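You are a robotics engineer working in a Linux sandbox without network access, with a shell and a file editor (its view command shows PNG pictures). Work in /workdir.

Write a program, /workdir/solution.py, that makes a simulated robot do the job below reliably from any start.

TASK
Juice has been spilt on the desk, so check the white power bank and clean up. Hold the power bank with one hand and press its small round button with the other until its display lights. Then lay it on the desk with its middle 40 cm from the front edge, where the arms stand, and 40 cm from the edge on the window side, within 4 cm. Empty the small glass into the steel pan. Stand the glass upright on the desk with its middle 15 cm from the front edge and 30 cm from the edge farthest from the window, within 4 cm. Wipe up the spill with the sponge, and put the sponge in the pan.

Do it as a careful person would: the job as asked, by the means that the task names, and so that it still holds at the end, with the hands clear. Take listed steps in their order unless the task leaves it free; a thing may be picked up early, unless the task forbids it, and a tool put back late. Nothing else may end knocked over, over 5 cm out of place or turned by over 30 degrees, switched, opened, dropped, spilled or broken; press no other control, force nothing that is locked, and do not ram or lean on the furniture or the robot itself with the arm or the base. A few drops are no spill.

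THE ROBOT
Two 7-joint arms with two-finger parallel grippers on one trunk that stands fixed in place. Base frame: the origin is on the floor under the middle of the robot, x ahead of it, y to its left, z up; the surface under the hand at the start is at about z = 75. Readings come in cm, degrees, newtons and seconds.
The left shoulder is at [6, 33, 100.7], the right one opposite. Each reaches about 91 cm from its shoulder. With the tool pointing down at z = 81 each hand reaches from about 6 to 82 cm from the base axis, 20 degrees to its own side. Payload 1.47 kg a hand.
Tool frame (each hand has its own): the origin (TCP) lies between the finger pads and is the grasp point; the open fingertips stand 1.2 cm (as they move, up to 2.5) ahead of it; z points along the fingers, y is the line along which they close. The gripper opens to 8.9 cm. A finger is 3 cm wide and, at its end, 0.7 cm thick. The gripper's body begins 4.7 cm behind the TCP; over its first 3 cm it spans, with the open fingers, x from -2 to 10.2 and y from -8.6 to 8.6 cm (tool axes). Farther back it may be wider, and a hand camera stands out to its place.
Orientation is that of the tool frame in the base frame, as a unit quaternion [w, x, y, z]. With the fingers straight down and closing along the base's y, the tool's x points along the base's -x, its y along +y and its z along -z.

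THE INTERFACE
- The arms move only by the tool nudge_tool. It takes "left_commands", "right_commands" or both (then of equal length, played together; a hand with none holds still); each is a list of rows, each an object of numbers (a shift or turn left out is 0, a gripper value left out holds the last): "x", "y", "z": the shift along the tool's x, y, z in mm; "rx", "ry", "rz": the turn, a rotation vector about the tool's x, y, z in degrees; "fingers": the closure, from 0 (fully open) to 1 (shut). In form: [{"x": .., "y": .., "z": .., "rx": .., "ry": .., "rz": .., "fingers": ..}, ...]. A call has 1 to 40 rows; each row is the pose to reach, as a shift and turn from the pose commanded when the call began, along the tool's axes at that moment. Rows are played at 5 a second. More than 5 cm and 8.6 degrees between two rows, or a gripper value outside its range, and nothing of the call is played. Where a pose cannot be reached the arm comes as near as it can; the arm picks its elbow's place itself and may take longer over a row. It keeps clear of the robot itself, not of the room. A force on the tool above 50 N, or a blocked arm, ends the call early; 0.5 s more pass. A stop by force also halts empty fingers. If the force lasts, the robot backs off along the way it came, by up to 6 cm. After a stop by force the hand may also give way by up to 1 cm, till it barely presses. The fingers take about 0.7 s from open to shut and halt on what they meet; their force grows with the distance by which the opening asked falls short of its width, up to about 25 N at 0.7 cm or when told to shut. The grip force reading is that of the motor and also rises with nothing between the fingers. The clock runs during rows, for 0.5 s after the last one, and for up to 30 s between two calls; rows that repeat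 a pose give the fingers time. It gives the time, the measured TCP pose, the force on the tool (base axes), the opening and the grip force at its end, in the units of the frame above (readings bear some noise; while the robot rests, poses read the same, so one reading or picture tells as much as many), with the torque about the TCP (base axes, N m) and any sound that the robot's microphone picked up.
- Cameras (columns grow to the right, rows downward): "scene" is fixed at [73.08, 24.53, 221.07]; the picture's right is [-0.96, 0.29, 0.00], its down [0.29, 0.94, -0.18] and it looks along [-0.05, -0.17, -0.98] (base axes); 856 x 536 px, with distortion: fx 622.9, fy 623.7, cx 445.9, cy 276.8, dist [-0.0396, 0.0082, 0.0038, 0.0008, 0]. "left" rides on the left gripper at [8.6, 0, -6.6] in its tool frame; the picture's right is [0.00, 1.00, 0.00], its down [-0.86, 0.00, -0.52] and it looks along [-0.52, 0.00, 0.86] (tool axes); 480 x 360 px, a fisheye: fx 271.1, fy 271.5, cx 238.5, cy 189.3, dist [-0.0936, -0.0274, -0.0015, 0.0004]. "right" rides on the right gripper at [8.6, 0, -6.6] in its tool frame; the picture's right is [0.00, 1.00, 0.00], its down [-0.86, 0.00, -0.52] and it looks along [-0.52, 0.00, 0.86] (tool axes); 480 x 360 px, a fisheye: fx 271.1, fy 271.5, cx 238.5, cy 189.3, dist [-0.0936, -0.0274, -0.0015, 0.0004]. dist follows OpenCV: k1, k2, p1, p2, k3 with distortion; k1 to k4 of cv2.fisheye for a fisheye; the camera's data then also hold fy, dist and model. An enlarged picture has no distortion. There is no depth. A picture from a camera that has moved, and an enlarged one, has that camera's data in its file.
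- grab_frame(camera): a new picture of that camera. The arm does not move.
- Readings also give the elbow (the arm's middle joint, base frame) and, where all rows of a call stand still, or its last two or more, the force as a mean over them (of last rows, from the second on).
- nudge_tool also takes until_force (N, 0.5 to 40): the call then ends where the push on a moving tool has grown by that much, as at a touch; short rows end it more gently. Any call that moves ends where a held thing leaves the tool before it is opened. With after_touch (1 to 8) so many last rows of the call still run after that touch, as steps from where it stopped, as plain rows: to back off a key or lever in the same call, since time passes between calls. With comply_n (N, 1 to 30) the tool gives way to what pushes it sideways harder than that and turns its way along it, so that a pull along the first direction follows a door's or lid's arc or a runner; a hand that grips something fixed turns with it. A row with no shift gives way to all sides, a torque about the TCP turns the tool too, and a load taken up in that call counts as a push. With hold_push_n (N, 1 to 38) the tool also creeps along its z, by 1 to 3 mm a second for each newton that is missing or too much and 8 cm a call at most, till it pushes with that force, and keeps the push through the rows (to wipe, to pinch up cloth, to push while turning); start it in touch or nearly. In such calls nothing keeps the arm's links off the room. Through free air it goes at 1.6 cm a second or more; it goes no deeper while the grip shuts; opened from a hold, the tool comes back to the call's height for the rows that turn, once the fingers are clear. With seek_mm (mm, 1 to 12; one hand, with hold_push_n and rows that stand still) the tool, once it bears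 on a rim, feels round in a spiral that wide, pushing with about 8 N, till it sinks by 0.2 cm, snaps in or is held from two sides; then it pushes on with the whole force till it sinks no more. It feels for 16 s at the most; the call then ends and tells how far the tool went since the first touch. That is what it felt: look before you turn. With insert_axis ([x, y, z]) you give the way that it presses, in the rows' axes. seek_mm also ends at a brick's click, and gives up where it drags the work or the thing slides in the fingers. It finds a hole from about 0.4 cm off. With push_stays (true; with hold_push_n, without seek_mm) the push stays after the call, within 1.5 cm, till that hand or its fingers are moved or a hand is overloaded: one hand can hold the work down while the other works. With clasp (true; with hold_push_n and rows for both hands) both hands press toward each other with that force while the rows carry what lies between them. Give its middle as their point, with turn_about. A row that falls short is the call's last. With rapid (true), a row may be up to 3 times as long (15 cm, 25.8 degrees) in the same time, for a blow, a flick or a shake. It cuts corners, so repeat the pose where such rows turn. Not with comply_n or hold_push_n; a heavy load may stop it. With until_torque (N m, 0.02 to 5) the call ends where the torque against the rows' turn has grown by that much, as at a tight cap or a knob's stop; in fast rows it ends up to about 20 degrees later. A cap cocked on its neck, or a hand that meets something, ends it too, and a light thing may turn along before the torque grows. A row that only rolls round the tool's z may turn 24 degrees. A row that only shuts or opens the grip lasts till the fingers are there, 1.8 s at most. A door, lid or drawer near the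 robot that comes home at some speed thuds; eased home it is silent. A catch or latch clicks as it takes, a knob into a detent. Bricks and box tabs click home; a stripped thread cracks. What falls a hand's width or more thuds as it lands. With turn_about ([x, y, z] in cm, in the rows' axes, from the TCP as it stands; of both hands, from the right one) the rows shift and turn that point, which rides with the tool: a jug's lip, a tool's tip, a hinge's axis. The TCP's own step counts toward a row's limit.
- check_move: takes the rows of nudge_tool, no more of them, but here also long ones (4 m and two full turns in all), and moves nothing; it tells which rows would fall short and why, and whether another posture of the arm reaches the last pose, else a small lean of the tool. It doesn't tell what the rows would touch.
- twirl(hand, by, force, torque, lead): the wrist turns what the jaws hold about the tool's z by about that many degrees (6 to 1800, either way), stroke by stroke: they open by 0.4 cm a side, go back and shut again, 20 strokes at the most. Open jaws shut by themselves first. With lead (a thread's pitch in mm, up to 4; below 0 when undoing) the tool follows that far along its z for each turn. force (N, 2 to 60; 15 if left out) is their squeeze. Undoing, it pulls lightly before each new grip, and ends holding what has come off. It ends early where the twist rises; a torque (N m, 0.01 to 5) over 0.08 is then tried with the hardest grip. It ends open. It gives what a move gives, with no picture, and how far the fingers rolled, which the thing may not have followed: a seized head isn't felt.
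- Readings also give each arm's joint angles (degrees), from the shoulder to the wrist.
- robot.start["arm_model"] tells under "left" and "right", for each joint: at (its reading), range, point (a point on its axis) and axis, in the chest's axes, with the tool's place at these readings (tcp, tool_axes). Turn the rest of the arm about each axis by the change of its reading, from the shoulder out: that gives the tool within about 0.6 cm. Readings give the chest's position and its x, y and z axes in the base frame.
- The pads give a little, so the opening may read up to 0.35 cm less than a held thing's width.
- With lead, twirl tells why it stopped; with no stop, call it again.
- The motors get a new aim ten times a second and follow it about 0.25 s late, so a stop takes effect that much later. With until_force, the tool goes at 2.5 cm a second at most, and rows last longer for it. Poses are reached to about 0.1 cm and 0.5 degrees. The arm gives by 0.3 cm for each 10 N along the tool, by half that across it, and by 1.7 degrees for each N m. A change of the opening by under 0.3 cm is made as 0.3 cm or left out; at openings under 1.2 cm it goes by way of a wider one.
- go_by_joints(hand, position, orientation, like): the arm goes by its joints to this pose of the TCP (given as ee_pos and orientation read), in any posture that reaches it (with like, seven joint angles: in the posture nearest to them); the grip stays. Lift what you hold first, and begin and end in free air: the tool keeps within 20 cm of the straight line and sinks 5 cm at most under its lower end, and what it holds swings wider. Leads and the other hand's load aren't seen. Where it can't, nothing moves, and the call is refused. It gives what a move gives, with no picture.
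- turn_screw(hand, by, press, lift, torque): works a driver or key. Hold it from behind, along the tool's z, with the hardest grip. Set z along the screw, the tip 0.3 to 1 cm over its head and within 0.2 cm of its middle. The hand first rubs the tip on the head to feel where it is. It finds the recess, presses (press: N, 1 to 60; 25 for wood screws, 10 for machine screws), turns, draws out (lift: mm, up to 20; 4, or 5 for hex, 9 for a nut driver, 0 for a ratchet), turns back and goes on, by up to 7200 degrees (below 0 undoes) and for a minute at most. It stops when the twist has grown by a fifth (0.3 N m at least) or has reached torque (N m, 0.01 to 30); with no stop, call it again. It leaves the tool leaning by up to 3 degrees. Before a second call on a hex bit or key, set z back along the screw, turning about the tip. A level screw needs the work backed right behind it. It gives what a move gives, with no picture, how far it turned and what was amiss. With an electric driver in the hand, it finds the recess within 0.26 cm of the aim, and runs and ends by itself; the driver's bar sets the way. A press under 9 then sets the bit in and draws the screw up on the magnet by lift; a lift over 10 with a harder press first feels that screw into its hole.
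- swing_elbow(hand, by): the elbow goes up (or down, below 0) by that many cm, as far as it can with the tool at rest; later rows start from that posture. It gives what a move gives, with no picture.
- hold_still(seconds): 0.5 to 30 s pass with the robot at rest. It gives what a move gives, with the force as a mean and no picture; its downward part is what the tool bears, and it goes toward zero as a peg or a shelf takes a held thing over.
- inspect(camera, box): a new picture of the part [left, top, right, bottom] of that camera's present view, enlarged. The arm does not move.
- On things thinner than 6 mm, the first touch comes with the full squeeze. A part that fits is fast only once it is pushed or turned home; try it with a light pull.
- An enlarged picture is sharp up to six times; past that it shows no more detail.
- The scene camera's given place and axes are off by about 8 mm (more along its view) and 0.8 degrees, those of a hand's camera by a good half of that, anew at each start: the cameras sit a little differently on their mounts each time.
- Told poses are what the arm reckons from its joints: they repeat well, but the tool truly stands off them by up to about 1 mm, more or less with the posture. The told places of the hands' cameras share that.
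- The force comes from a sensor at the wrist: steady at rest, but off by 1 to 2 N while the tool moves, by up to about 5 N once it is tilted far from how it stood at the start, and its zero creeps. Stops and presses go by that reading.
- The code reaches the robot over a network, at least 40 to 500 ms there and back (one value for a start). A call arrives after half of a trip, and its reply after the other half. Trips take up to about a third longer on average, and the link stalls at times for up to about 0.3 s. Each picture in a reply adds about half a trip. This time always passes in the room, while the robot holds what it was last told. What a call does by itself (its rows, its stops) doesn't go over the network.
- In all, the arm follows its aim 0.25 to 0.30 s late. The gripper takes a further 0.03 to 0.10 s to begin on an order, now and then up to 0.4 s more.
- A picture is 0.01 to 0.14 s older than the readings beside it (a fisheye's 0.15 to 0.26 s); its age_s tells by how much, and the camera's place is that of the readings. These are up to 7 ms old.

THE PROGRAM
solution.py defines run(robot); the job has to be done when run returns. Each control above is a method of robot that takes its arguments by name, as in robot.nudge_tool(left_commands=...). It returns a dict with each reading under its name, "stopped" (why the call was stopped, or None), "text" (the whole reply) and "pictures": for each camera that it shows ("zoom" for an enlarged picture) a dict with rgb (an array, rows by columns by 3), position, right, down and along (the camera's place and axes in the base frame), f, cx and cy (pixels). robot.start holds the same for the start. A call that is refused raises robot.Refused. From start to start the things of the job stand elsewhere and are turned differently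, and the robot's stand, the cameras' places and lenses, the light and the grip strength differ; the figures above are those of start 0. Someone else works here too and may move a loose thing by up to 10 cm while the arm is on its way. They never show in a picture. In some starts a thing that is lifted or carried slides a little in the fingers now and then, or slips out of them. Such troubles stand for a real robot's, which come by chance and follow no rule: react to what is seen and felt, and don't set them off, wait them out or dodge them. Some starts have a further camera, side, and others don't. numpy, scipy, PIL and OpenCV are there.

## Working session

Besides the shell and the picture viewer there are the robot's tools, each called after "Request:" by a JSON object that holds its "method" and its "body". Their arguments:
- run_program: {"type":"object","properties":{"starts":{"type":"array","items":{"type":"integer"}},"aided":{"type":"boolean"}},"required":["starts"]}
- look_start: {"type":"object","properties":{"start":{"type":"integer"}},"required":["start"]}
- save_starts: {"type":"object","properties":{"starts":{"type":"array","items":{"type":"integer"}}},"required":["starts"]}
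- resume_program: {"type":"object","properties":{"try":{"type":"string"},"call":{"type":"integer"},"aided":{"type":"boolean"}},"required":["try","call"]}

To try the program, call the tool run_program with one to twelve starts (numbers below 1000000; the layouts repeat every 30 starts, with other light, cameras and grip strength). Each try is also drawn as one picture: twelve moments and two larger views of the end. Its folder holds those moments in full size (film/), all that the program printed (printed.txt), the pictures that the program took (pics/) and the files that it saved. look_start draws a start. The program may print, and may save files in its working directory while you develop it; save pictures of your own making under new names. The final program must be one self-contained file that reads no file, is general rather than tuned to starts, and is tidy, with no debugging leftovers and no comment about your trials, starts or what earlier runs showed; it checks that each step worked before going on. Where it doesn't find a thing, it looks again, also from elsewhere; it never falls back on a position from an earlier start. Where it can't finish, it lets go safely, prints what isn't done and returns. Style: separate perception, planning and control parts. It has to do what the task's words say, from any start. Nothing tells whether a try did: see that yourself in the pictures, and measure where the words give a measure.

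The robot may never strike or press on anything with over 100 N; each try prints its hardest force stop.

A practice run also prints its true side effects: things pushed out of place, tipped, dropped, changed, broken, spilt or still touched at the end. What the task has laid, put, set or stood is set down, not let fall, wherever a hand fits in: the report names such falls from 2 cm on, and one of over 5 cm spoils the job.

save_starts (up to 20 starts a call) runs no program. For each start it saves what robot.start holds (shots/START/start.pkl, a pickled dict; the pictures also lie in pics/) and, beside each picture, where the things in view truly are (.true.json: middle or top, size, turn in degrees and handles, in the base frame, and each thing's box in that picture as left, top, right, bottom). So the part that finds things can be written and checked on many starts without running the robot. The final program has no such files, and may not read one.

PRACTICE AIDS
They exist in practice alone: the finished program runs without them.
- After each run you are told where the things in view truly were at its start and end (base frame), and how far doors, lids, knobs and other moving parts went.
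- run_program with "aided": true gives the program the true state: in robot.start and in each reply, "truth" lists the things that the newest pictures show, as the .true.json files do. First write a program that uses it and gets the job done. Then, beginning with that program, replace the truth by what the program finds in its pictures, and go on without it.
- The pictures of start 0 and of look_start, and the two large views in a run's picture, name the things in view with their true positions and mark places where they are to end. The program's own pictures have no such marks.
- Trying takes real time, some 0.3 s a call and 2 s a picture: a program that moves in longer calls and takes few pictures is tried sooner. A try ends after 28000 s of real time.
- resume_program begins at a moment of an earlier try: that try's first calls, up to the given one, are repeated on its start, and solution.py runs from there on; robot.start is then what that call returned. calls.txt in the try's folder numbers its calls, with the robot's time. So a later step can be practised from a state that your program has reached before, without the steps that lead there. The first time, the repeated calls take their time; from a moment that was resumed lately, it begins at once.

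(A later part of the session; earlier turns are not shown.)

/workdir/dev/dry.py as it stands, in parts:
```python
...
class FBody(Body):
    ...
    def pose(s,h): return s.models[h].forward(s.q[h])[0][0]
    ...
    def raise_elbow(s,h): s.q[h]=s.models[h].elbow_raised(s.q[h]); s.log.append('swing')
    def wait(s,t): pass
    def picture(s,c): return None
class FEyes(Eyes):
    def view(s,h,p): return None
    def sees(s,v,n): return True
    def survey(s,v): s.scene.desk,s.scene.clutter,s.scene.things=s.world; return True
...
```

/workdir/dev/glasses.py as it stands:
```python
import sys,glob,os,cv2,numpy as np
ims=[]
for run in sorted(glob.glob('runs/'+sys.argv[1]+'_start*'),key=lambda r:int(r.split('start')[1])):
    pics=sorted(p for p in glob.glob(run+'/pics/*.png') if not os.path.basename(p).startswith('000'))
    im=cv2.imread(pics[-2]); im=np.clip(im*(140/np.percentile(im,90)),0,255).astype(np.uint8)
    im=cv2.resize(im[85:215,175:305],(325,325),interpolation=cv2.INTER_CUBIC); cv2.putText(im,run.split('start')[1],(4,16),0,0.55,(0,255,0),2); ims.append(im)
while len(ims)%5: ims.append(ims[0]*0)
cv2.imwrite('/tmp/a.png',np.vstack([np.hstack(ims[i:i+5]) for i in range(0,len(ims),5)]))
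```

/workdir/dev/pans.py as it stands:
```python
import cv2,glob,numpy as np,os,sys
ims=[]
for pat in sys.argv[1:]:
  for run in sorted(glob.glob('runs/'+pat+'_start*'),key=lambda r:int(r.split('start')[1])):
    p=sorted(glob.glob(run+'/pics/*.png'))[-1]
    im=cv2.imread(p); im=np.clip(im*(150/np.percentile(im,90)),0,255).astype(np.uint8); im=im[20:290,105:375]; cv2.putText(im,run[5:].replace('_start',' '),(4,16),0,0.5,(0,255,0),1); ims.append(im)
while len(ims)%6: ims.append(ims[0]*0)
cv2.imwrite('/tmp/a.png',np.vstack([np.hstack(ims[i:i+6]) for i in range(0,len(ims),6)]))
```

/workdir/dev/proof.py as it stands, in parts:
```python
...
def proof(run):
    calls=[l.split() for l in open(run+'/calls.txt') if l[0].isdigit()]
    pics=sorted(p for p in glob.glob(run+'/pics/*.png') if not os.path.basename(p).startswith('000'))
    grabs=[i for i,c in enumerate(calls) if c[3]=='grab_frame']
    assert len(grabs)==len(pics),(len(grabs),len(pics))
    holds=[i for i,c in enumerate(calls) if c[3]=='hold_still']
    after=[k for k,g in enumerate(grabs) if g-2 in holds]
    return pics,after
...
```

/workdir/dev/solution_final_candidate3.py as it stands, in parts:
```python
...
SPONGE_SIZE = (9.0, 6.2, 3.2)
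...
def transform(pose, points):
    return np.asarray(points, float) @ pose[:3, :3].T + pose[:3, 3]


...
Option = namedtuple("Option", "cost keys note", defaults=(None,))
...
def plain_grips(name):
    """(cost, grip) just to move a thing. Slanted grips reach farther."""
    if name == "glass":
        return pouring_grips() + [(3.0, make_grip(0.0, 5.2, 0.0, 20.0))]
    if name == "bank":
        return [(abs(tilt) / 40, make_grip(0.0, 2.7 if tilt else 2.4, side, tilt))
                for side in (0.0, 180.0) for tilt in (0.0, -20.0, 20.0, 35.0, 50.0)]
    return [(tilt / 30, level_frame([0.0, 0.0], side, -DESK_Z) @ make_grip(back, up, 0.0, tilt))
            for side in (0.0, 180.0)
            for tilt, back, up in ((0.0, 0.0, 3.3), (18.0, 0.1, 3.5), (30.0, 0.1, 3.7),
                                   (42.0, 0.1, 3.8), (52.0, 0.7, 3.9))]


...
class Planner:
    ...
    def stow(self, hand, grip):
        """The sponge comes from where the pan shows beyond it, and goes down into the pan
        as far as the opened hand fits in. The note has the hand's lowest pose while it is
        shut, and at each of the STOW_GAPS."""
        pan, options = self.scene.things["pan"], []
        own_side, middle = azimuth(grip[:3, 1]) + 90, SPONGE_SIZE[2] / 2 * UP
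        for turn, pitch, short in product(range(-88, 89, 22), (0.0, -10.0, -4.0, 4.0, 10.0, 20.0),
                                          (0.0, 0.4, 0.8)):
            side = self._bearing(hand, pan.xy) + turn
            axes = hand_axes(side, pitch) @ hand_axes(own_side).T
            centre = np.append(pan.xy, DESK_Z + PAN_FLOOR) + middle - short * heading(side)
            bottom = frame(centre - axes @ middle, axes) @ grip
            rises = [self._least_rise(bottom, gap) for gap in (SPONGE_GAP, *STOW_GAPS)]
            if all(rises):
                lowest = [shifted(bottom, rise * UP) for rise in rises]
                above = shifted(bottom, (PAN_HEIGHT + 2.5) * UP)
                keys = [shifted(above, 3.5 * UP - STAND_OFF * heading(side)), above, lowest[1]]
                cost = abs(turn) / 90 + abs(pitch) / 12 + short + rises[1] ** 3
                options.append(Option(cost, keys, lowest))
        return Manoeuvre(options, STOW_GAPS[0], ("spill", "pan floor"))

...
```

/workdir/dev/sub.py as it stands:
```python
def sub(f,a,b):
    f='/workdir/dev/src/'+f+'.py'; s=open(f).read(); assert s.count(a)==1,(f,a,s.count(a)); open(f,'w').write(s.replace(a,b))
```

Request:
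{"method": "run_program", "body": {"starts": [470,471,472,473,474,475,476,477,478,479]}}

```text
start 470: the program ran to its end; ended at 263 s after 139 calls; force stops 0; side effects: none; picture: runs/038_start470/film.png
truly, at the start (base frame, cm): power bank middle [63.6, -15.2, 76.2], turned -28.0 degrees; repair desk top [77.2, -5.0, 75.0], turned -90.0 degrees; small glass middle [38.8, 33.6, 78.6], turned -171.0 degrees; milk pan middle [65.4, 7.2, 79.9], turned 7.0 degrees; sponge middle [40.2, -0.2, 76.6]; spare pan top [57.9, 6.6, 75.5], turned 7.0 degrees
truly, at the end (base frame, cm): power bank middle [74.5, -25.5, 76.2], turned -135.0 degrees; power bank button middle [79.5, -22.5, 77.5], slid to -0.0 (shut 0.0, open 0.1); repair desk top [77.2, -5.0, 75.0], turned -90.0 degrees; small glass middle [49.7, 24.3, 78.6], turned 114.0 degrees; milk pan middle [65.4, 7.2, 79.9], turned 7.0 degrees; sponge middle [58.1, 6.7, 77.1]; spare pan top [57.9, 6.6, 75.5], turned 7.0 degrees
truly, parts that move: lid latch turns from 0 (shut) to 60 (open) degrees: -0 at the start, -0 to -0 on the way, -0 at the end; power bank button slides from 0 (shut) to 1 (open) mm: -0 at the start, -0 to 0.1 on the way, -0 at the end; cook lever slides from 0 (shut) to 12 (open) mm: -0 at the start, -0 to -0 on the way, -0 at the end; rice cooker lid turns from 0 (shut) to 93 (open) degrees: -0 at the start, -0 to -0 on the way, -0 at the end; pen button slides from 0 (shut) to 5 (open) mm: -0 at the start, -0 to -0 on the way, -0 at the end
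The job is done.

start 471: the program ran to its end; ended at 284 s after 143 calls; force stops 0; side effects: none; picture: runs/038_start471/film.png
truly, at the start (base frame, cm): power bank middle [51.4, -31.0, 76.2], turned -66.0 degrees; power bank button middle [50.4, -25.3, 77.5], slid to -0.0 (shut 0.0, open 0.1); repair desk top [77.2, -5.0, 75.0], turned -90.0 degrees; small glass middle [53.4, 47.7, 78.6], turned -68.0 degrees; milk pan middle [83.5, 6.1, 79.9], turned -173.0 degrees; sponge middle [61.6, 12.6, 76.6]; spare pan top [91.0, 6.6, 75.5], turned -173.0 degrees
truly, at the end (base frame, cm): power bank middle [74.6, -24.9, 76.2], turned -135.0 degrees; power bank button middle [79.6, -21.9, 77.5], slid to -0.0 (shut 0.0, open 0.1); repair desk top [77.2, -5.0, 75.0], turned -90.0 degrees; small glass middle [49.7, 25.1, 78.6], turned -97.0 degrees; milk pan middle [83.6, 6.1, 79.9], turned -173.0 degrees; sponge middle [90.8, 7.0, 77.1]; spare pan top [91.1, 6.6, 75.5], turned -173.0 degrees
truly, parts that move: power bank button slides from 0 (shut) to 1 (open) mm: -0 at the start, -0 to 0.4 on the way, -0 at the end; lid latch turns from 0 (shut) to 60 (open) degrees: -0 at the start, -0 to -0 on the way, -0 at the end; cook lever slides from 0 (shut) to 12 (open) mm: -0 at the start, -0 to -0 on the way, -0 at the end; rice cooker lid turns from 0 (shut) to 93 (open) degrees: -0 at the start, -0 to -0 on the way, -0 at the end; pen button slides from 0 (shut) to 5 (open) mm: -0 at the start, -0 to -0 on the way, -0 at the end
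The job is done.

start 472: the program ran to its end; ended at 308 s after 134 calls; force stops 0; side effects: none; picture: runs/038_start472/film.png
truly, at the start (base frame, cm): power bank middle [41.0, -25.1, 76.2], turned -69.0 degrees; repair desk top [77.2, 0.0, 75.0], turned -90.0 degrees; small glass middle [49.3, 27.0, 78.6], turned 59.0 degrees; milk pan middle [67.1, 8.0, 79.9], turned -99.0 degrees; sponge middle [38.0, -8.3, 76.6]; spare pan top [68.6, 15.4, 75.5], turned -99.0 degrees
truly, at the end (base frame, cm): power bank middle [74.3, -20.8, 76.2], turned -120.0 degrees; power bank button middle [78.3, -16.7, 77.5], slid to -0.0 (shut 0.0, open 0.1); repair desk top [77.2, 0.0, 75.0], turned -90.0 degrees; small glass middle [49.6, 29.6, 78.6], turned 59.0 degrees; milk pan middle [67.1, 8.0, 79.9], turned -99.0 degrees; sponge middle [68.3, 15.4, 77.1]; spare pan top [68.6, 15.4, 75.5], turned -99.0 degrees
truly, parts that move: power bank button slides from 0 (shut) to 1 (open) mm: -0 at the start, -0 to 0.5 on the way, -0 at the end; lid latch turns from 0 (shut) to 60 (open) degrees: -0 at the start, -0 to -0 on the way, -0 at the end; cook lever slides from 0 (shut) to 12 (open) mm: -0 at the start, -0 to -0 on the way, -0 at the end; rice cooker lid turns from 0 (shut) to 93 (open) degrees: -0 at the start, -0 to -0 on the way, -0 at the end; pen button slides from 0 (shut) to 5 (open) mm: -0 at the start, -0 to -0 on the way, -0 at the end
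The job is done.

start 473: the program ran to its end; ended at 344 s after 157 calls; force stops 0; side effects: none; picture: runs/038_start473/film.png
truly, at the start (base frame, cm): power bank middle [65.3, -24.4, 76.2], turned 144.0 degrees; power bank button middle [69.0, -28.8, 77.5], slid to -0.0 (shut 0.0, open 0.1); repair desk top [77.2, 0.0, 75.0], turned -90.0 degrees; small glass middle [57.9, 33.0, 78.6], turned 108.0 degrees; milk pan middle [84.0, 5.9, 79.9], turned -96.0 degrees; sponge middle [64.1, 1.1, 76.6]; spare pan top [85.1, 13.3, 75.5], turned -96.0 degrees
truly, at the end (base frame, cm): power bank middle [74.4, -20.1, 76.2], turned -180.0 degrees; power bank button middle [80.1, -21.4, 77.5], slid to -0.0 (shut 0.0, open 0.1); repair desk top [77.2, 0.0, 75.0], turned -90.0 degrees; small glass middle [49.5, 29.5, 78.6], turned 78.0 degrees; milk pan middle [84.0, 5.9, 79.9], turned -96.0 degrees; sponge middle [85.2, 13.2, 77.1]; spare pan top [85.1, 13.3, 75.5], turned -96.0 degrees
truly, parts that move: power bank button slides from 0 (shut) to 1 (open) mm: -0 at the start, -0 to 0.3 on the way, -0 at the end; lid latch turns from 0 (shut) to 60 (open) degrees: -0 at the start, -0 to -0 on the way, -0 at the end; rice cooker lid turns from 0 (shut) to 93 (open) degrees: -0 at the start, -0 to -0 on the way, -0 at the end; cook lever slides from 0 (shut) to 12 (open) mm: -0 at the start, -0 to -0 on the way, -0 at the end; pen button slides from 0 (shut) to 5 (open) mm: -0 at the start, -0 to -0 on the way, -0 at the end
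Setback: the right hand was stopped: stopped in row 6 (right hand): the held thing left the tool; the commanded pose is now the measured one.
The job is done.

start 474: the program ran to its end; ended at 283 s after 140 calls; force stops 0; side effects: none; picture: runs/038_start474/film.png
truly, at the start (base frame, cm): power bank middle [47.7, -33.8, 76.2], turned 6.0 degrees; repair desk top [77.2, 0.0, 75.0], turned -90.0 degrees; small glass middle [38.7, 29.8, 78.6], turned -128.0 degrees; milk pan middle [86.2, 10.6, 79.9], turned -71.0 degrees; sponge middle [62.9, 15.1, 76.6]; spare pan top [84.1, 17.8, 75.5], turned -71.0 degrees
truly, at the end (base frame, cm): power bank middle [74.5, -20.6, 76.2], turned -134.0 degrees; power bank button middle [79.4, -17.5, 77.5], slid to -0.0 (shut 0.0, open 0.1); repair desk top [77.2, 0.0, 75.0], turned -90.0 degrees; small glass middle [49.8, 30.0, 78.6], turned 177.0 degrees; milk pan middle [86.2, 10.6, 79.9], turned -71.0 degrees; sponge middle [83.9, 17.9, 77.1]; spare pan top [84.1, 17.8, 75.5], turned -71.0 degrees
truly, parts that move: power bank button slides from 0 (shut) to 1 (open) mm: -0 at the start, -0 to 0.6 on the way, -0 at the end; lid latch turns from 0 (shut) to 60 (open) degrees: -0 at the start, -0 to -0 on the way, -0 at the end; cook lever slides from 0 (shut) to 12 (open) mm: -0 at the start, -0 to -0 on the way, -0 at the end; rice cooker lid turns from 0 (shut) to 93 (open) degrees: -0 at the start, -0 to -0 on the way, -0 at the end; pen button slides from 0 (shut) to 5 (open) mm: -0 at the start, -0 to -0 on the way, -0 at the end
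The job is done.

start 475: the program ran to its end; ended at 277 s after 134 calls; force stops 0; side effects: none; picture: runs/038_start475/film.png
truly, at the start (base frame, cm): power bank middle [42.3, -24.0, 76.2], turned -18.0 degrees; repair desk top [77.2, 0.0, 75.0], turned -90.0 degrees; small glass middle [55.7, 14.9, 78.6], turned -99.0 degrees; milk pan middle [87.5, 20.6, 79.9], turned 5.0 degrees; sponge middle [64.4, 4.2, 76.6]; spare pan top [80.0, 20.3, 75.5], turned 5.0 degrees
truly, at the end (base frame, cm): power bank middle [74.5, -20.2, 76.2], turned -135.0 degrees; power bank button middle [79.5, -17.2, 77.5], slid to -0.0 (shut 0.0, open 0.1); repair desk top [77.2, 0.0, 75.0], turned -90.0 degrees; small glass middle [49.9, 29.8, 78.6], turned -75.0 degrees; milk pan middle [87.5, 20.6, 79.9], turned 5.0 degrees; sponge middle [79.7, 20.2, 77.1]; spare pan top [80.0, 20.3, 75.5], turned 5.0 degrees
truly, parts that move: power bank button slides from 0 (shut) to 1 (open) mm: -0 at the start, -0 to 0.3 on the way, -0 at the end; lid latch turns from 0 (shut) to 60 (open) degrees: -0 at the start, -0 to -0 on the way, -0 at the end; rice cooker lid turns from 0 (shut) to 93 (open) degrees: -0 at the start, -0 to -0 on the way, -0 at the end; cook lever slides from 0 (shut) to 12 (open) mm: -0 at the start, -0 to -0 on the way, -0 at the end; pen button slides from 0 (shut) to 5 (open) mm: -0 at the start, -0 to -0 on the way, -0 at the end
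The job is done.

start 476: the program ran to its end; ended at 281 s after 137 calls; force stops 0; side effects: none; picture: runs/038_start476/film.png
truly, at the start (base frame, cm): power bank middle [69.8, -27.4, 76.2], turned -117.0 degrees; power bank button middle [73.6, -22.9, 77.5], slid to -0.0 (shut 0.0, open 0.1); repair desk top [82.2, -5.0, 75.0], turned -90.0 degrees; small glass middle [53.4, 51.2, 78.6], turned 157.0 degrees; milk pan middle [80.7, 4.8, 79.9], turned -113.0 degrees; sponge middle [44.9, 3.7, 76.6]; spare pan top [83.9, 11.6, 75.5], turned -113.0 degrees
truly, at the end (base frame, cm): power bank middle [79.1, -25.3, 76.2], turned -151.0 degrees; power bank button middle [84.7, -23.7, 77.5], slid to -0.0 (shut 0.0, open 0.1); repair desk top [82.2, -5.0, 75.0], turned -90.0 degrees; small glass middle [54.8, 25.0, 78.6], turned 128.0 degrees; milk pan middle [80.7, 4.8, 79.9], turned -113.0 degrees; sponge middle [83.9, 11.7, 77.1]; spare pan top [83.9, 11.6, 75.5], turned -113.0 degrees
truly, parts that move: power bank button slides from 0 (shut) to 1 (open) mm: -0 at the start, -0 to 0.2 on the way, -0 at the end; lid latch turns from 0 (shut) to 60 (open) degrees: -0 at the start, -0 to -0 on the way, -0 at the end; cook lever slides from 0 (shut) to 12 (open) mm: -0 at the start, -0 to -0 on the way, -0 at the end; rice cooker lid turns from 0 (shut) to 93 (open) degrees: -0 at the start, -0 to -0 on the way, -0 at the end; pen button slides from 0 (shut) to 5 (open) mm: -0 at the start, -0 to -0 on the way, -0 at the end
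The job is done.

start 477: the program ran to its end; ended at 332 s after 173 calls; force stops 0; side effects: none; picture: runs/038_start477/film.png
truly, at the start (base frame, cm): power bank middle [72.4, -25.7, 76.2], turned -8.0 degrees; repair desk top [82.2, 0.0, 75.0], turned -90.0 degrees; small glass middle [62.4, 52.8, 78.6], turned 90.0 degrees; milk pan middle [77.7, 0.4, 79.9], turned -168.0 degrees; sponge middle [48.8, 18.5, 76.6]; spare pan top [85.1, 1.6, 75.5], turned -168.0 degrees
truly, at the end (base frame, cm): power bank middle [79.5, -20.3, 76.2], turned -134.0 degrees; power bank button middle [84.4, -17.1, 77.5], slid to -0.0 (shut 0.0, open 0.1); repair desk top [82.2, 0.0, 75.0], turned -90.0 degrees; small glass middle [54.6, 29.6, 78.6], turned 26.0 degrees; milk pan middle [77.7, 0.4, 79.9], turned -168.0 degrees; sponge middle [85.1, 1.7, 77.1]; spare pan top [85.1, 1.6, 75.5], turned -168.0 degrees
truly, parts that move: power bank button slides from 0 (shut) to 1 (open) mm: -0 at the start, -0 to 0.4 on the way, -0 at the end; lid latch turns from 0 (shut) to 60 (open) degrees: -0 at the start, -0 to -0 on the way, -0 at the end; cook lever slides from 0 (shut) to 12 (open) mm: -0 at the start, -0 to -0 on the way, -0 at the end; rice cooker lid turns from 0 (shut) to 93 (open) degrees: -0 at the start, -0 to -0 on the way, -0 at the end; pen button slides from 0 (shut) to 5 (open) mm: -0 at the start, -0 to -0 on the way, -0 at the end
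Setback: the right hand was stopped: stopped in row 8 (right hand): the held thing left the tool; the commanded pose is now the measured one.
The job is done.

start 478: the program ran to its end; ended at 282 s after 141 calls; force stops 0; side effects: none; picture: runs/038_start478/film.png
truly, at the start (base frame, cm): power bank middle [62.0, -1.4, 76.2], turned 116.0 degrees; repair desk top [77.2, 0.0, 75.0], turned -90.0 degrees; small glass middle [50.6, 47.0, 78.6], turned 101.0 degrees; milk pan middle [69.9, 19.7, 79.9], turned -172.0 degrees; sponge middle [39.3, 29.6, 76.6]; spare pan top [77.4, 20.5, 75.5], turned -172.0 degrees
truly, at the end (base frame, cm): power bank middle [74.4, -20.3, 76.2], turned -134.0 degrees; power bank button middle [79.3, -17.2, 77.5], slid to -0.0 (shut 0.0, open 0.1); repair desk top [77.2, 0.0, 75.0], turned -90.0 degrees; small glass middle [49.2, 29.7, 78.6], turned 26.0 degrees; milk pan middle [70.0, 19.7, 79.9], turned -172.0 degrees; sponge middle [77.3, 20.6, 77.1]; spare pan top [77.4, 20.5, 75.5], turned -172.0 degrees
truly, parts that move: lid latch turns from 0 (shut) to 60 (open) degrees: -0 at the start, -0 to -0 on the way, -0 at the end; power bank button slides from 0 (shut) to 1 (open) mm: -0 at the start, -0 to 0.4 on the way, -0 at the end; cook lever slides from 0 (shut) to 12 (open) mm: -0 at the start, -0 to -0 on the way, -0 at the end; rice cooker lid turns from 0 (shut) to 93 (open) degrees: -0 at the start, -0 to -0 on the way, -0 at the end; pen button slides from 0 (shut) to 5 (open) mm: -0 at the start, -0 to -0 on the way, -0 at the end
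The job is done.

start 479: the program ran to its end; ended at 279 s after 139 calls; force stops 0; side effects: none; picture: runs/038_start479/film.png
truly, at the start (base frame, cm): power bank middle [36.5, -21.9, 76.2], turned -44.0 degrees; power bank button middle [33.4, -17.0, 77.5], slid to -0.0 (shut 0.0, open 0.1); repair desk top [72.2, 0.0, 75.0], turned -90.0 degrees; small glass middle [51.6, 24.8, 78.6], turned -101.0 degrees; milk pan middle [75.3, 11.0, 79.9], turned 179.0 degrees; sponge middle [40.2, 16.6, 76.6]; spare pan top [82.8, 10.6, 75.5], turned 179.0 degrees
truly, at the end (base frame, cm): power bank middle [69.6, -20.0, 76.2], turned -106.0 degrees; power bank button middle [72.5, -15.0, 77.5], slid to -0.0 (shut 0.0, open 0.1); repair desk top [72.2, 0.0, 75.0], turned -90.0 degrees; small glass middle [44.5, 29.7, 78.6], turned -71.0 degrees; milk pan middle [75.3, 11.0, 79.9], turned 179.0 degrees; sponge middle [83.0, 10.5, 77.1]; spare pan top [82.8, 10.6, 75.5], turned 179.0 degrees
truly, parts that move: power bank button slides from 0 (shut) to 1 (open) mm: -0 at the start, -0 to 0.5 on the way, -0 at the end; lid latch turns from 0 (shut) to 60 (open) degrees: -0 at the start, -0 to -0 on the way, -0 at the end; cook lever slides from 0 (shut) to 12 (open) mm: -0 at the start, -0 to -0 on the way, -0 at the end; rice cooker lid turns from 0 (shut) to 93 (open) degrees: -0 at the start, -0 to -0 on the way, -0 at the end; pen button slides from 0 (shut) to 5 (open) mm: -0 at the start, -0 to -0 on the way, -0 at the end
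The job is done.
```

```bash
cd /workdir; cat > dev/all.sh <<'P'
cd /workdir; python3 dev/proof.py $1; cp /tmp/a.png /tmp/disp.png; python3 dev/pans.py $1; cp /tmp/a.png /tmp/pans.png; python3 dev/glasses.py $1; cp /tmp/a.png /tmp/glass.png
python3 - <<'Q'
import cv2,numpy as np
def w(f,W,crop=None):
    im=cv2.imread(f); im=im[:crop] if crop else im
    return cv2.resize(im,(W,int(im.shape[0]*W/im.shape[1])),interpolation=cv2.INTER_AREA)
cv2.imwrite('/tmp/p1.png',np.vstack([w('/tmp/disp.png',1200),w('/tmp/pans.png',1200),w('/tmp/glass.png',1200)]))
cv2.imwrite('/tmp/p2.png',np.vstack([w('/tmp/b.png',1320),w('/tmp/c.png',1320,584)]))
Q
P
bash dev/all.sh 038
```

```text
(no output)
```

View /tmp/p1.png

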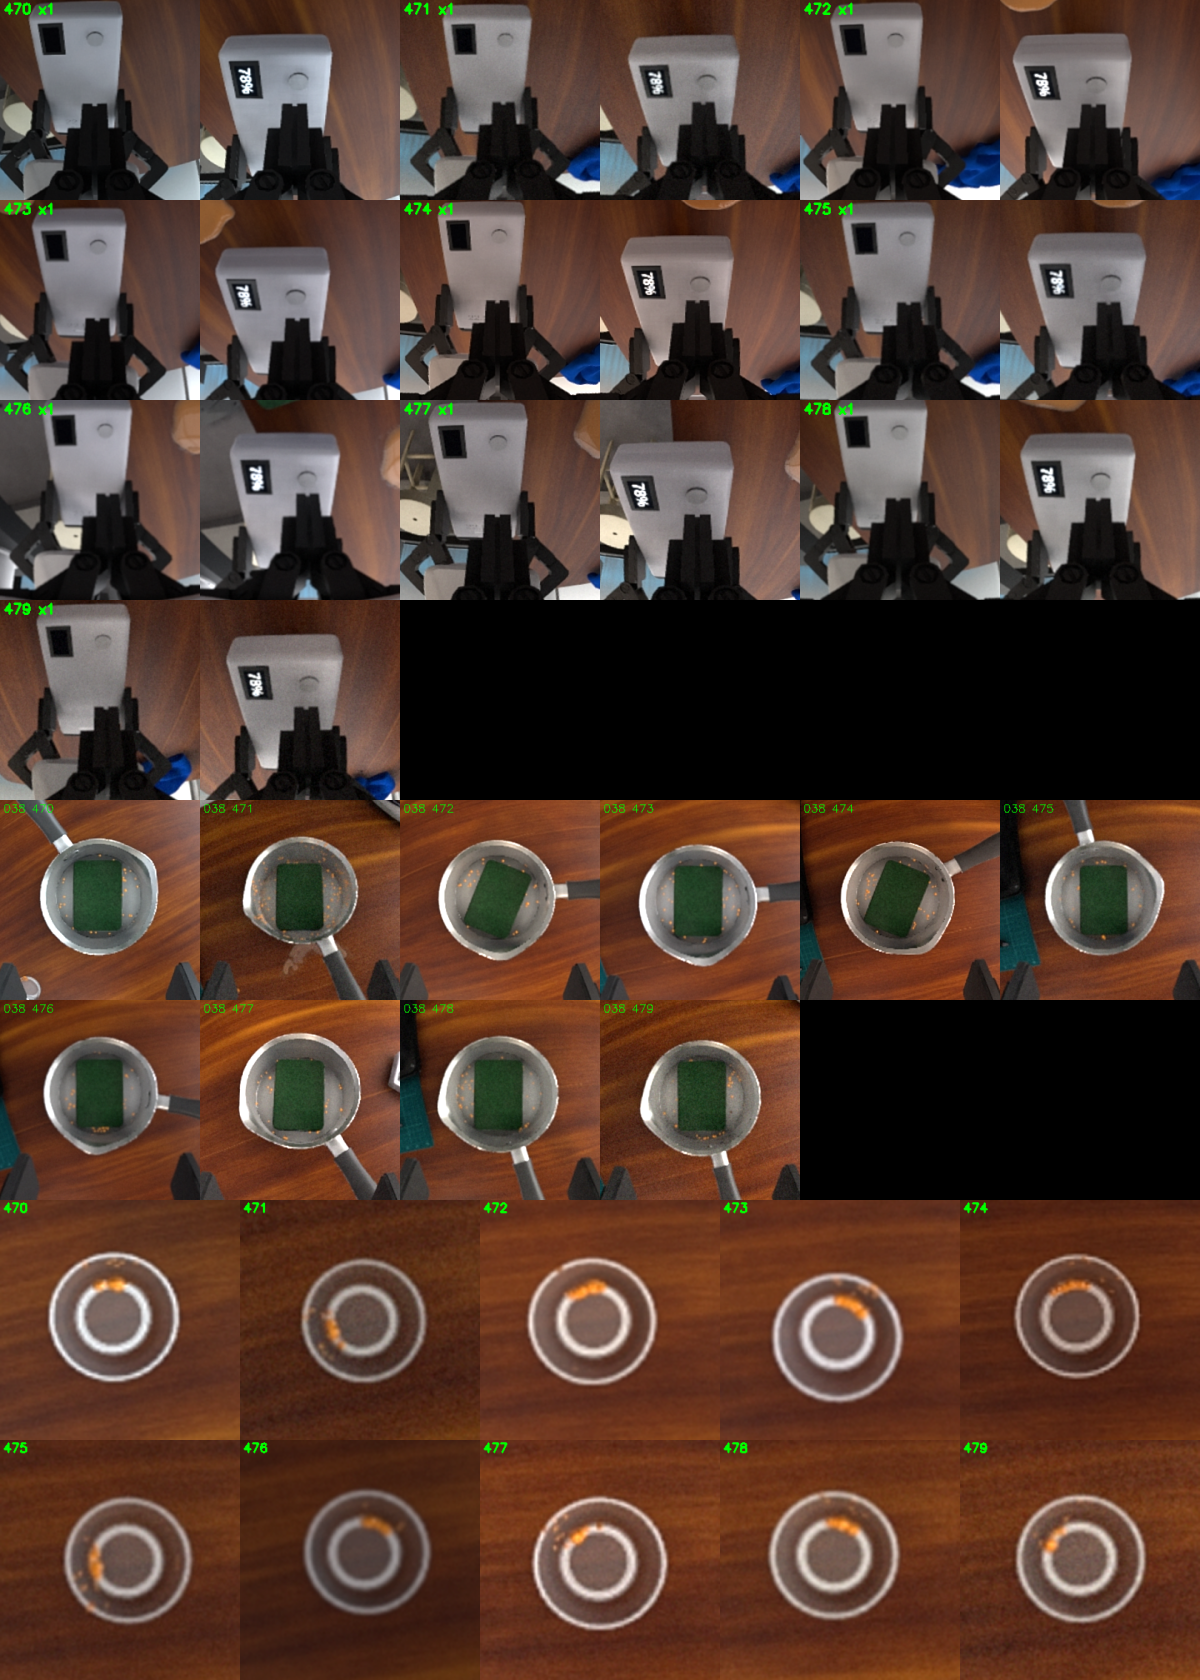

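View /tmp/p2.png

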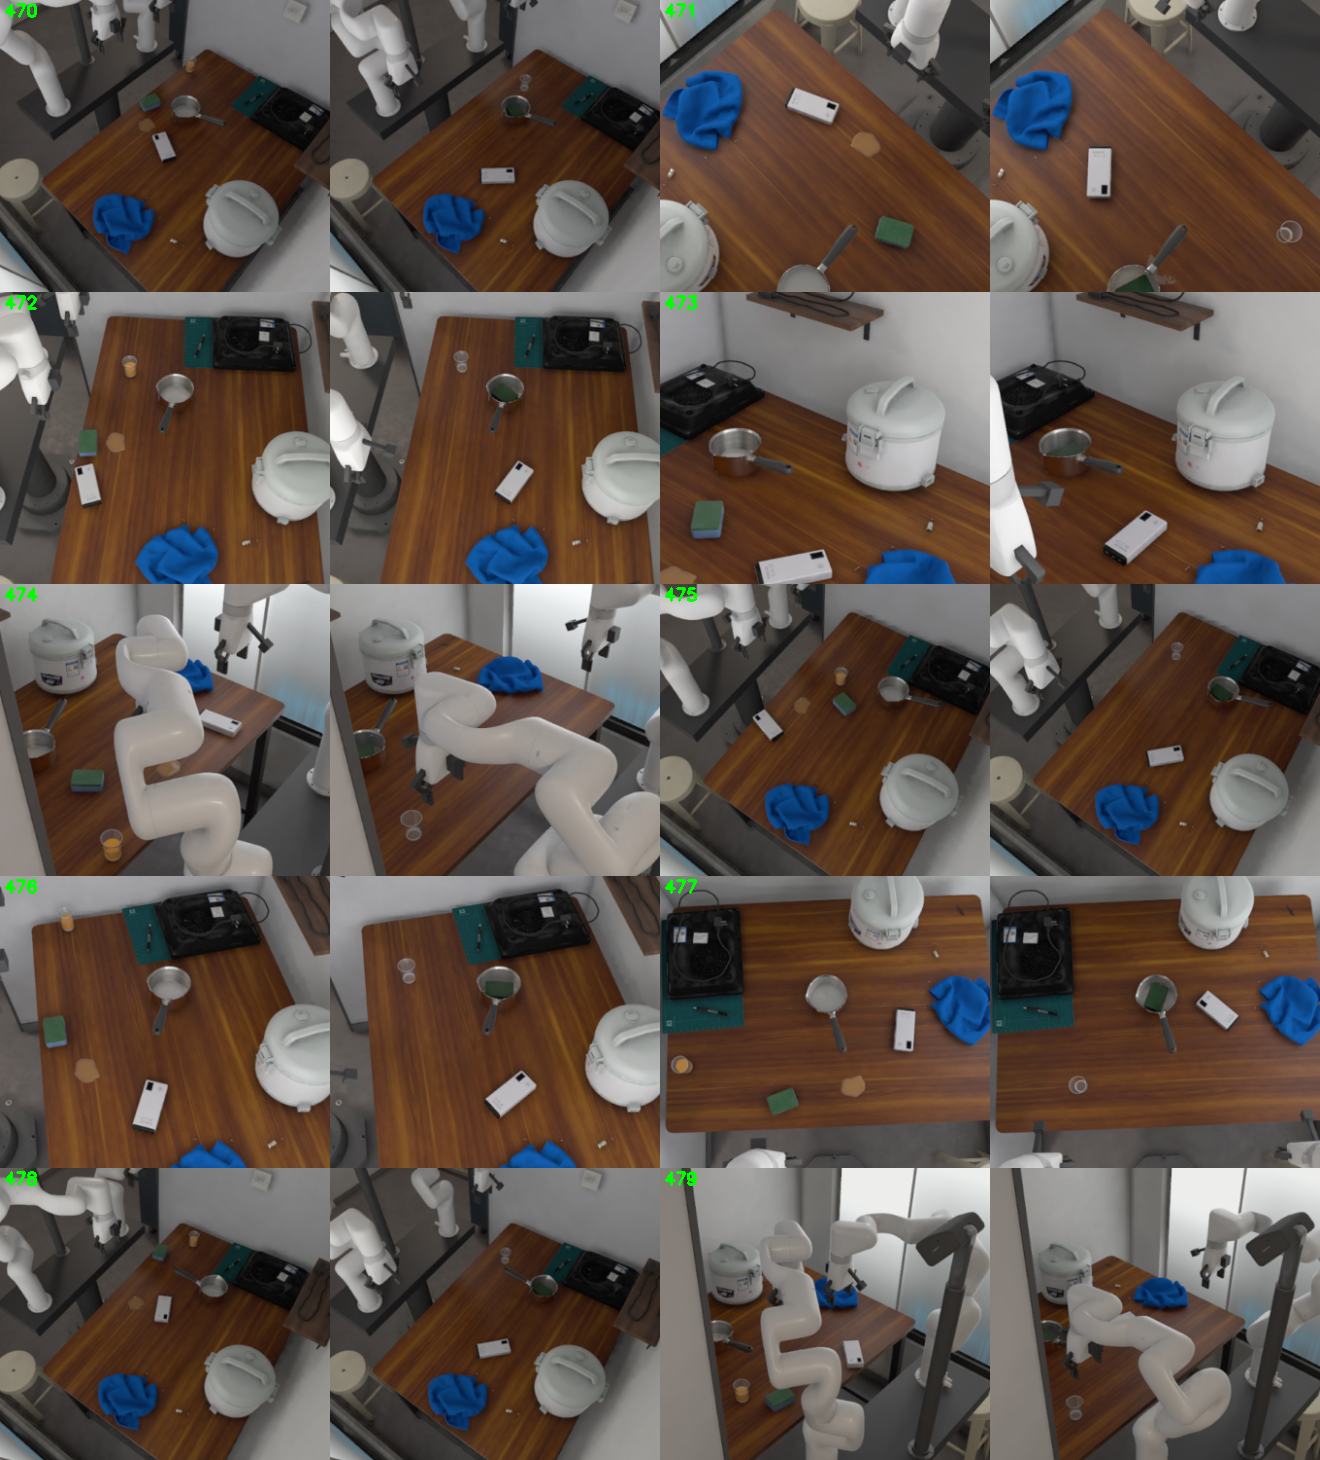

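```bash
cd /workdir; python3 - <<'P'
import cv2,glob,numpy as np,os
run='runs/038_start471'
calls=[l.split() for l in open(run+'/calls.txt') if l[0].isdigit()]
g=[c for c in calls if c[3]=='grab_frame']
pics=sorted(p for p in glob.glob(run+'/pics/*.png') if not os.path.basename(p).startswith('000'))
for c,p in zip(g,pics): print(c[0],c[1],os.path.basename(p),end='; ')
sel=[16,18,24,25,26,27] if len(pics)>28 else []
ims=[]
for i in range(len(pics)-14,len(pics)-2):
    im=cv2.imread(pics[i]); im=np.clip(im*(150/np.percentile(im,92)),0,255).astype(np.uint8); cv2.putText(im,g[i][0],(4,20),0,.7,(0,255,0),2); ims.append(im)
cv2.imwrite('/tmp/a.png',np.vstack([np.hstack(ims[i:i+4]) for i in range(0,12,4)]))
print(); print(' '.join(f'{c[0]}:{c[3][:5]}' for c in calls[60:]))
P
```

```text
1 0.1 001_left.png; 2 0.5 002_right.png; 5 5.4 006_left.png; 9 11.8 011_right.png; 12 20.6 015_right.png; 14 23.0 017_right.png; 17 26.6 021_right.png; 27 44.3 033_left.png; 32 55.7 040_left.png; 45 82.9 057_right.png; 48 88.1 061_left.png; 50 91.1 063_left.png; 52 98.1 066_left.png; 55 101.8 069_left.png; 64 117.7 080_left.png; 77 160.6 098_left.png; 79 163.8 101_left.png; 82 168.8 104_right.png; 85 173.5 108_left.png; 88 179.3 111_left.png; 91 182.8 115_left.png; 109 227.1 136_left.png; 114 235.5 142_left.png; 118 239.3 146_left.png; 128 261.9 158_left.png; 130 263.6 160_left.png; 134 269.1 165_left.png; 137 274.3 168_right.png; 140 278.9 171_left.png; 142 281.7 173_left.png; 
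61:nudge 62:nudge 63:nudge 64:grab_ 65:nudge 66:nudge 67:hold_ 68:nudge 69:check 70:nudge 71:nudge 72:nudge 73:nudge 74:nudge 75:nudge 76:go_by 77:grab_ 78:go_by 79:grab_ 80:go_by 81:go_by 82:grab_ 83:go_by 84:go_by 85:grab_ 86:go_by 87:go_by 88:grab_ 89:nudge 90:nudge 91:grab_ 92:nudge 93:nudge 94:nudge 95:nudge 96:check 97:nudge 98:nudge 99:nudge 100:nudge 101:nudge 102:nudge 103:nudge 104:nudge 105:nudge 106:check 107:nudge 108:nudge 109:grab_ 110:check 111:nudge 112:nudge 113:nudge 114:grab_ 115:swing 116:check 117:nudge 118:grab_ 119:nudge 120:nudge 121:hold_ 122:nudge 123:nudge 124:nudge 125:nudge 126:nudge 127:nudge 128:grab_ 129:nudge 130:grab_ 131:nudge 132:nudge 133:go_by 134:grab_ 135:go_by 136:go_by 137:grab_ 138:go_by 139:go_by 140:grab_ 141:go_by 142:grab_ 143:go_by
```

View /tmp/a.png

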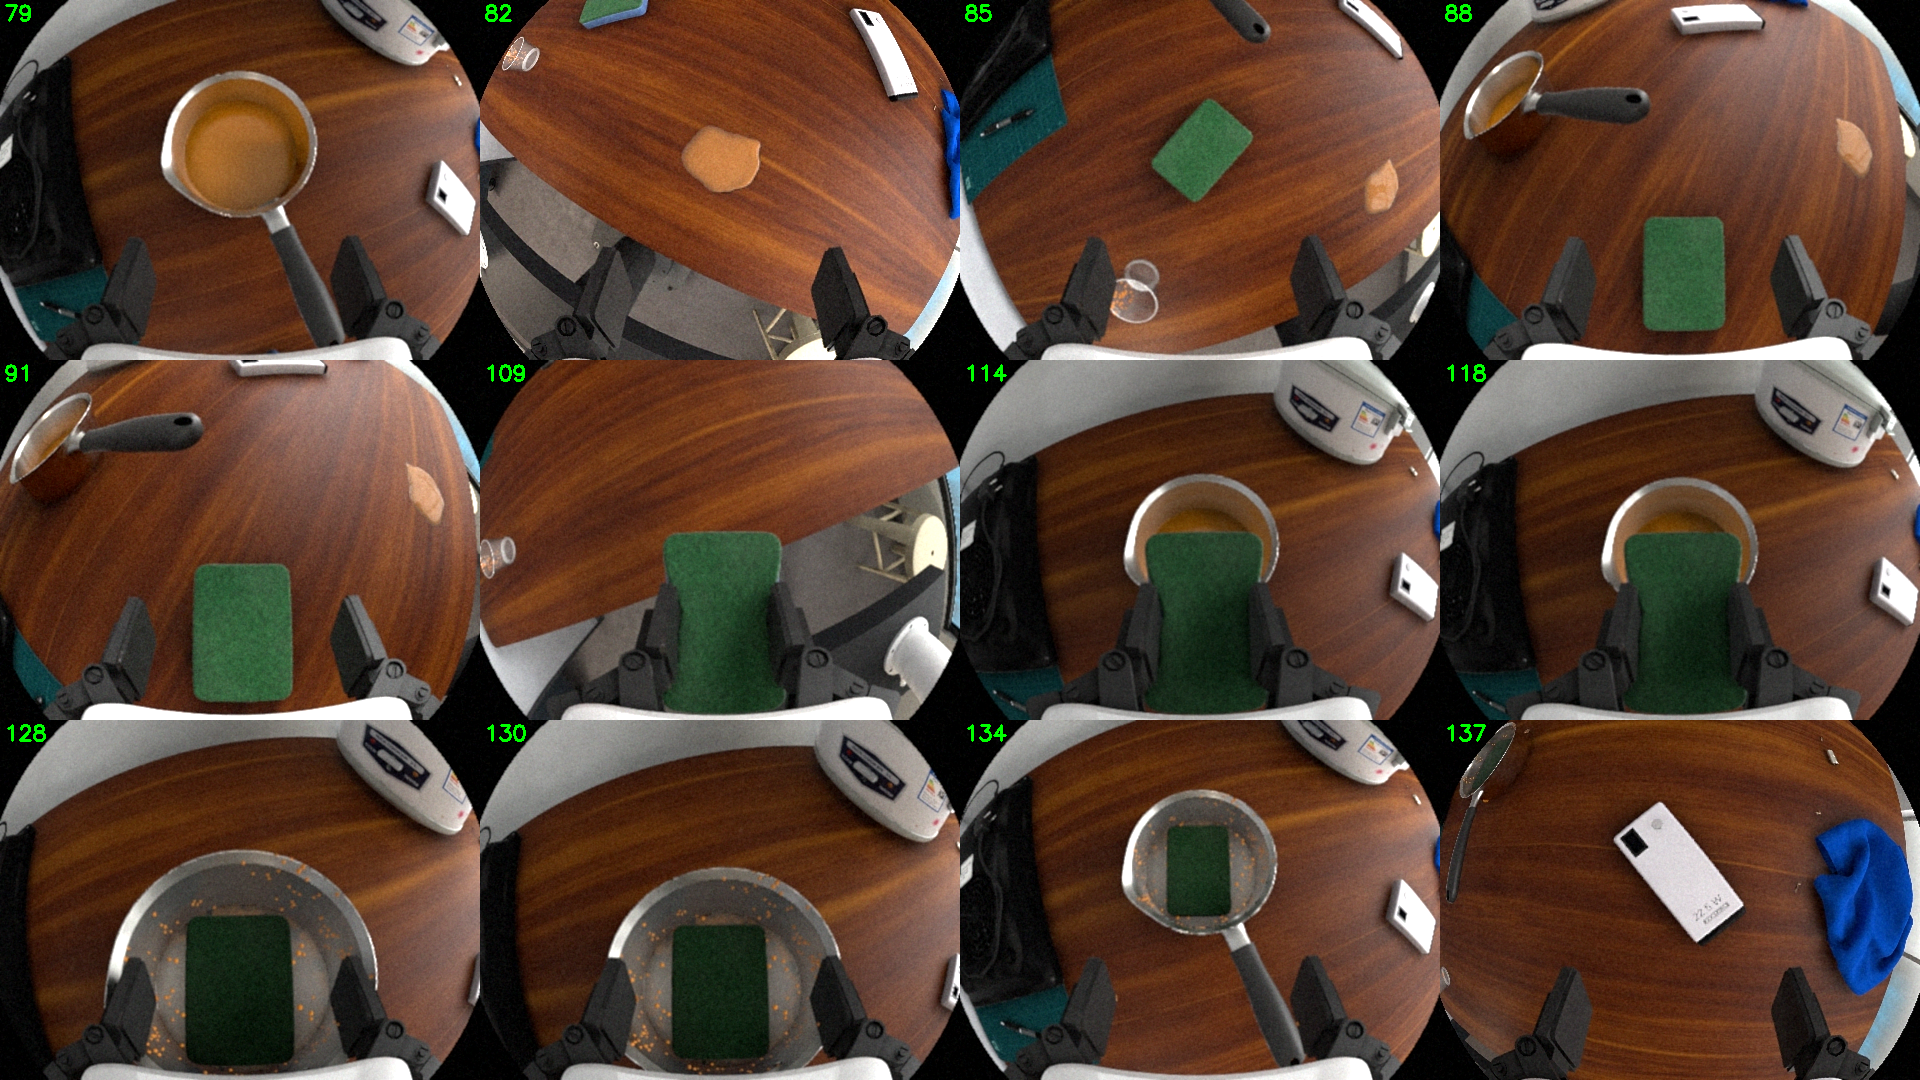

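```bash
cd /workdir/dev; cp -r src /tmp/src_038; python3 - <<'P'
from sub import sub
sub('c_plan','''                                   (42.0, 0.1, 3.8), (52.0, 0.7, 3.9))]''','''                                   (42.0, 0.1, 3.8), (52.0, 0.7, 3.9), (62.0, 0.7, 3.9))]''')
sub('c_plan','''                cost = abs(turn) / 90 + abs(pitch) / 12 + short + rises[1] ** 3
                options.append(Option(cost, keys, lowest))
''','''                dry_by = rises[0] - SPONGE_SIZE[0] / 2 * np.sin(np.radians(abs(pitch))) - 0.8
                cost = abs(turn) / 90 + abs(pitch) / 12 + short + rises[1] ** 3 + 5 * max(0, dry_by)
                options.append(Option(cost, keys, lowest))
''')
sub('c_plan','''product(range(-88, 89, 22), (0.0, -10.0, -4.0, 4.0, 10.0, 20.0),
                                          (0.0, 0.4, 0.8)):''','''product(range(-88, 89, 22), (0, -4, 4, -10, 10, -14, 20),
                                          (0.0, 0.4, 0.8)):''')
s=open('dry.py').read()
if 'edge' not in s:
    s=s.replace("    def wait(s,t): pass\n","""    def wait(s,t):
        for h,hold in s.scene.held.items():
            if hold and hold.name=='sponge':
                L=s.pose(h)@np.linalg.inv(hold.grip); s.log.append('edge %.1f'%(transform(L,[[4.5,0,0],[-4.5,0,0]])[:,2].min()-75.5))
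""")
    open('dry.py','w').write(s)
P
export OMP_NUM_THREADS=1 OPENBLAS_NUM_THREADS=1; (timeout 560 python3 dry.py $(seq 0 14) 501 519 513 > /tmp/d1.txt 2>&1 &) ; timeout 560 python3 dry.py $(seq 15 29) 507 504 500 > /tmp/d2.txt 2>&1; sleep 15; cat /tmp/d1.txt /tmp/d2.txt
```

```text
0 5s edge 0.4; stow l d61.8 grip0 hand0 fall 0.4; ok
1 7s edge 0.1; stow l d71.1 grip0 hand4 fall 0.4; ok
2 6s edge 0.4; stow l d64.9 grip0 hand0 fall 0.4; ok
3 7s edge 0.8; stow l d87.7 grip52 hand48 fall 1.6; ok
4 5s edge 0.7; stow l d85.9 grip42 hand42 fall 1.1; ok
5 5s edge 0.1; stow l d83.0 grip30 hand34 fall 0.8; ok
6 5s edge 0.1; stow l d80.6 grip30 hand26 fall 0.4; ok
7 5s edge 0.4; stow l d77.9 grip18 hand18 fall 0.4; ok
8 5s edge 0.4; stow l d59.2 grip0 handnan fall 0.4; ok
9 6s edge 0.4; stow l d75.9 grip18 hand18 fall 0.4; ok
10 5s edge 0.1; stow l d73.4 grip18 hand14 fall 0.4; ok
11 5s edge 0.4; stow r d66.7 grip0 hand0 fall 0.4; ok
12 5s swing; edge 0.1; stow r d78.0 grip18 hand22 fall 0.4; ok
13 5s edge 0.4; stow l d58.2 grip0 hand0 fall 0.4; ok
14 10s swing; SETBACK: FOUND NO WAY TO REACH THE PAN.; edge 0.4; stow l d76.8 grip18 hand18 fall 0.4; ok 29.0 0.0 {'bank': (array([ 42., -47.]), 12), 'glass': (array([69., 19.]), 0), 'sponge': (array([35., 18.]), 125), 'pan': (array([77.,  3.]), -1), 'spill': (array([43., -7.]), 0)}
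501 7s edge 0.9; stow l d88.1 grip52 hand48 fall 1.8; ok
519 5s swing; edge -0.6; stow l d80.8 grip52 hand38 fall 0.6; ok
513 5s edge 0.7; stow l d85.0 grip42 hand42 fall 1.1; ok
15 5s edge 0.4; stow l d82.3 grip30 hand30 fall 1.0; ok
16 5s shift-bank; edge 0.4; stow l d77.0 grip18 hand18 fall 0.4; ok
17 5s edge 0.8; stow l d86.1 grip52 hand48 fall 1.6; ok
18 5s edge 0.1; stow l d79.4 grip18 hand22 fall 0.4; ok
19 5s edge 0.1; stow l d70.2 grip0 hand4 fall 0.4; ok
20 6s edge 0.4; stow l d58.2 grip0 hand0 fall 0.4; ok
21 8s swing; swing; edge 1.0; stow l d89.0 grip52 hand48 fall 2.0; ok
22 5s edge 0.4; stow l d65.0 grip0 hand0 fall 0.4; ok
23 6s edge 0.4; stow l d81.5 grip30 hand30 fall 0.4; ok
24 5s edge 0.1; stow l d79.6 grip30 hand26 fall 0.4; ok
25 5s edge 0.1; stow l d75.1 grip18 hand14 fall 0.4; ok
26 5s edge 0.4; stow l d80.8 grip30 hand30 fall 1.0; ok
27 5s shift-bank; edge 0.2; stow l d85.1 grip42 hand38 fall 1.1; ok
28 6s edge -0.4; stow l d72.5 grip30 hand20 fall 0.4; ok
29 5s edge 0.1; stow l d80.0 grip30 hand26 fall 0.4; ok
507 6s edge 0.1; stow l d82.9 grip30 hand34 fall 0.8; ok
504 6s edge 0.1; stow l d81.0 grip30 hand26 fall 0.4; ok
500 6s edge 0.1; stow l d80.9 grip30 hand26 fall 0.4; ok
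```

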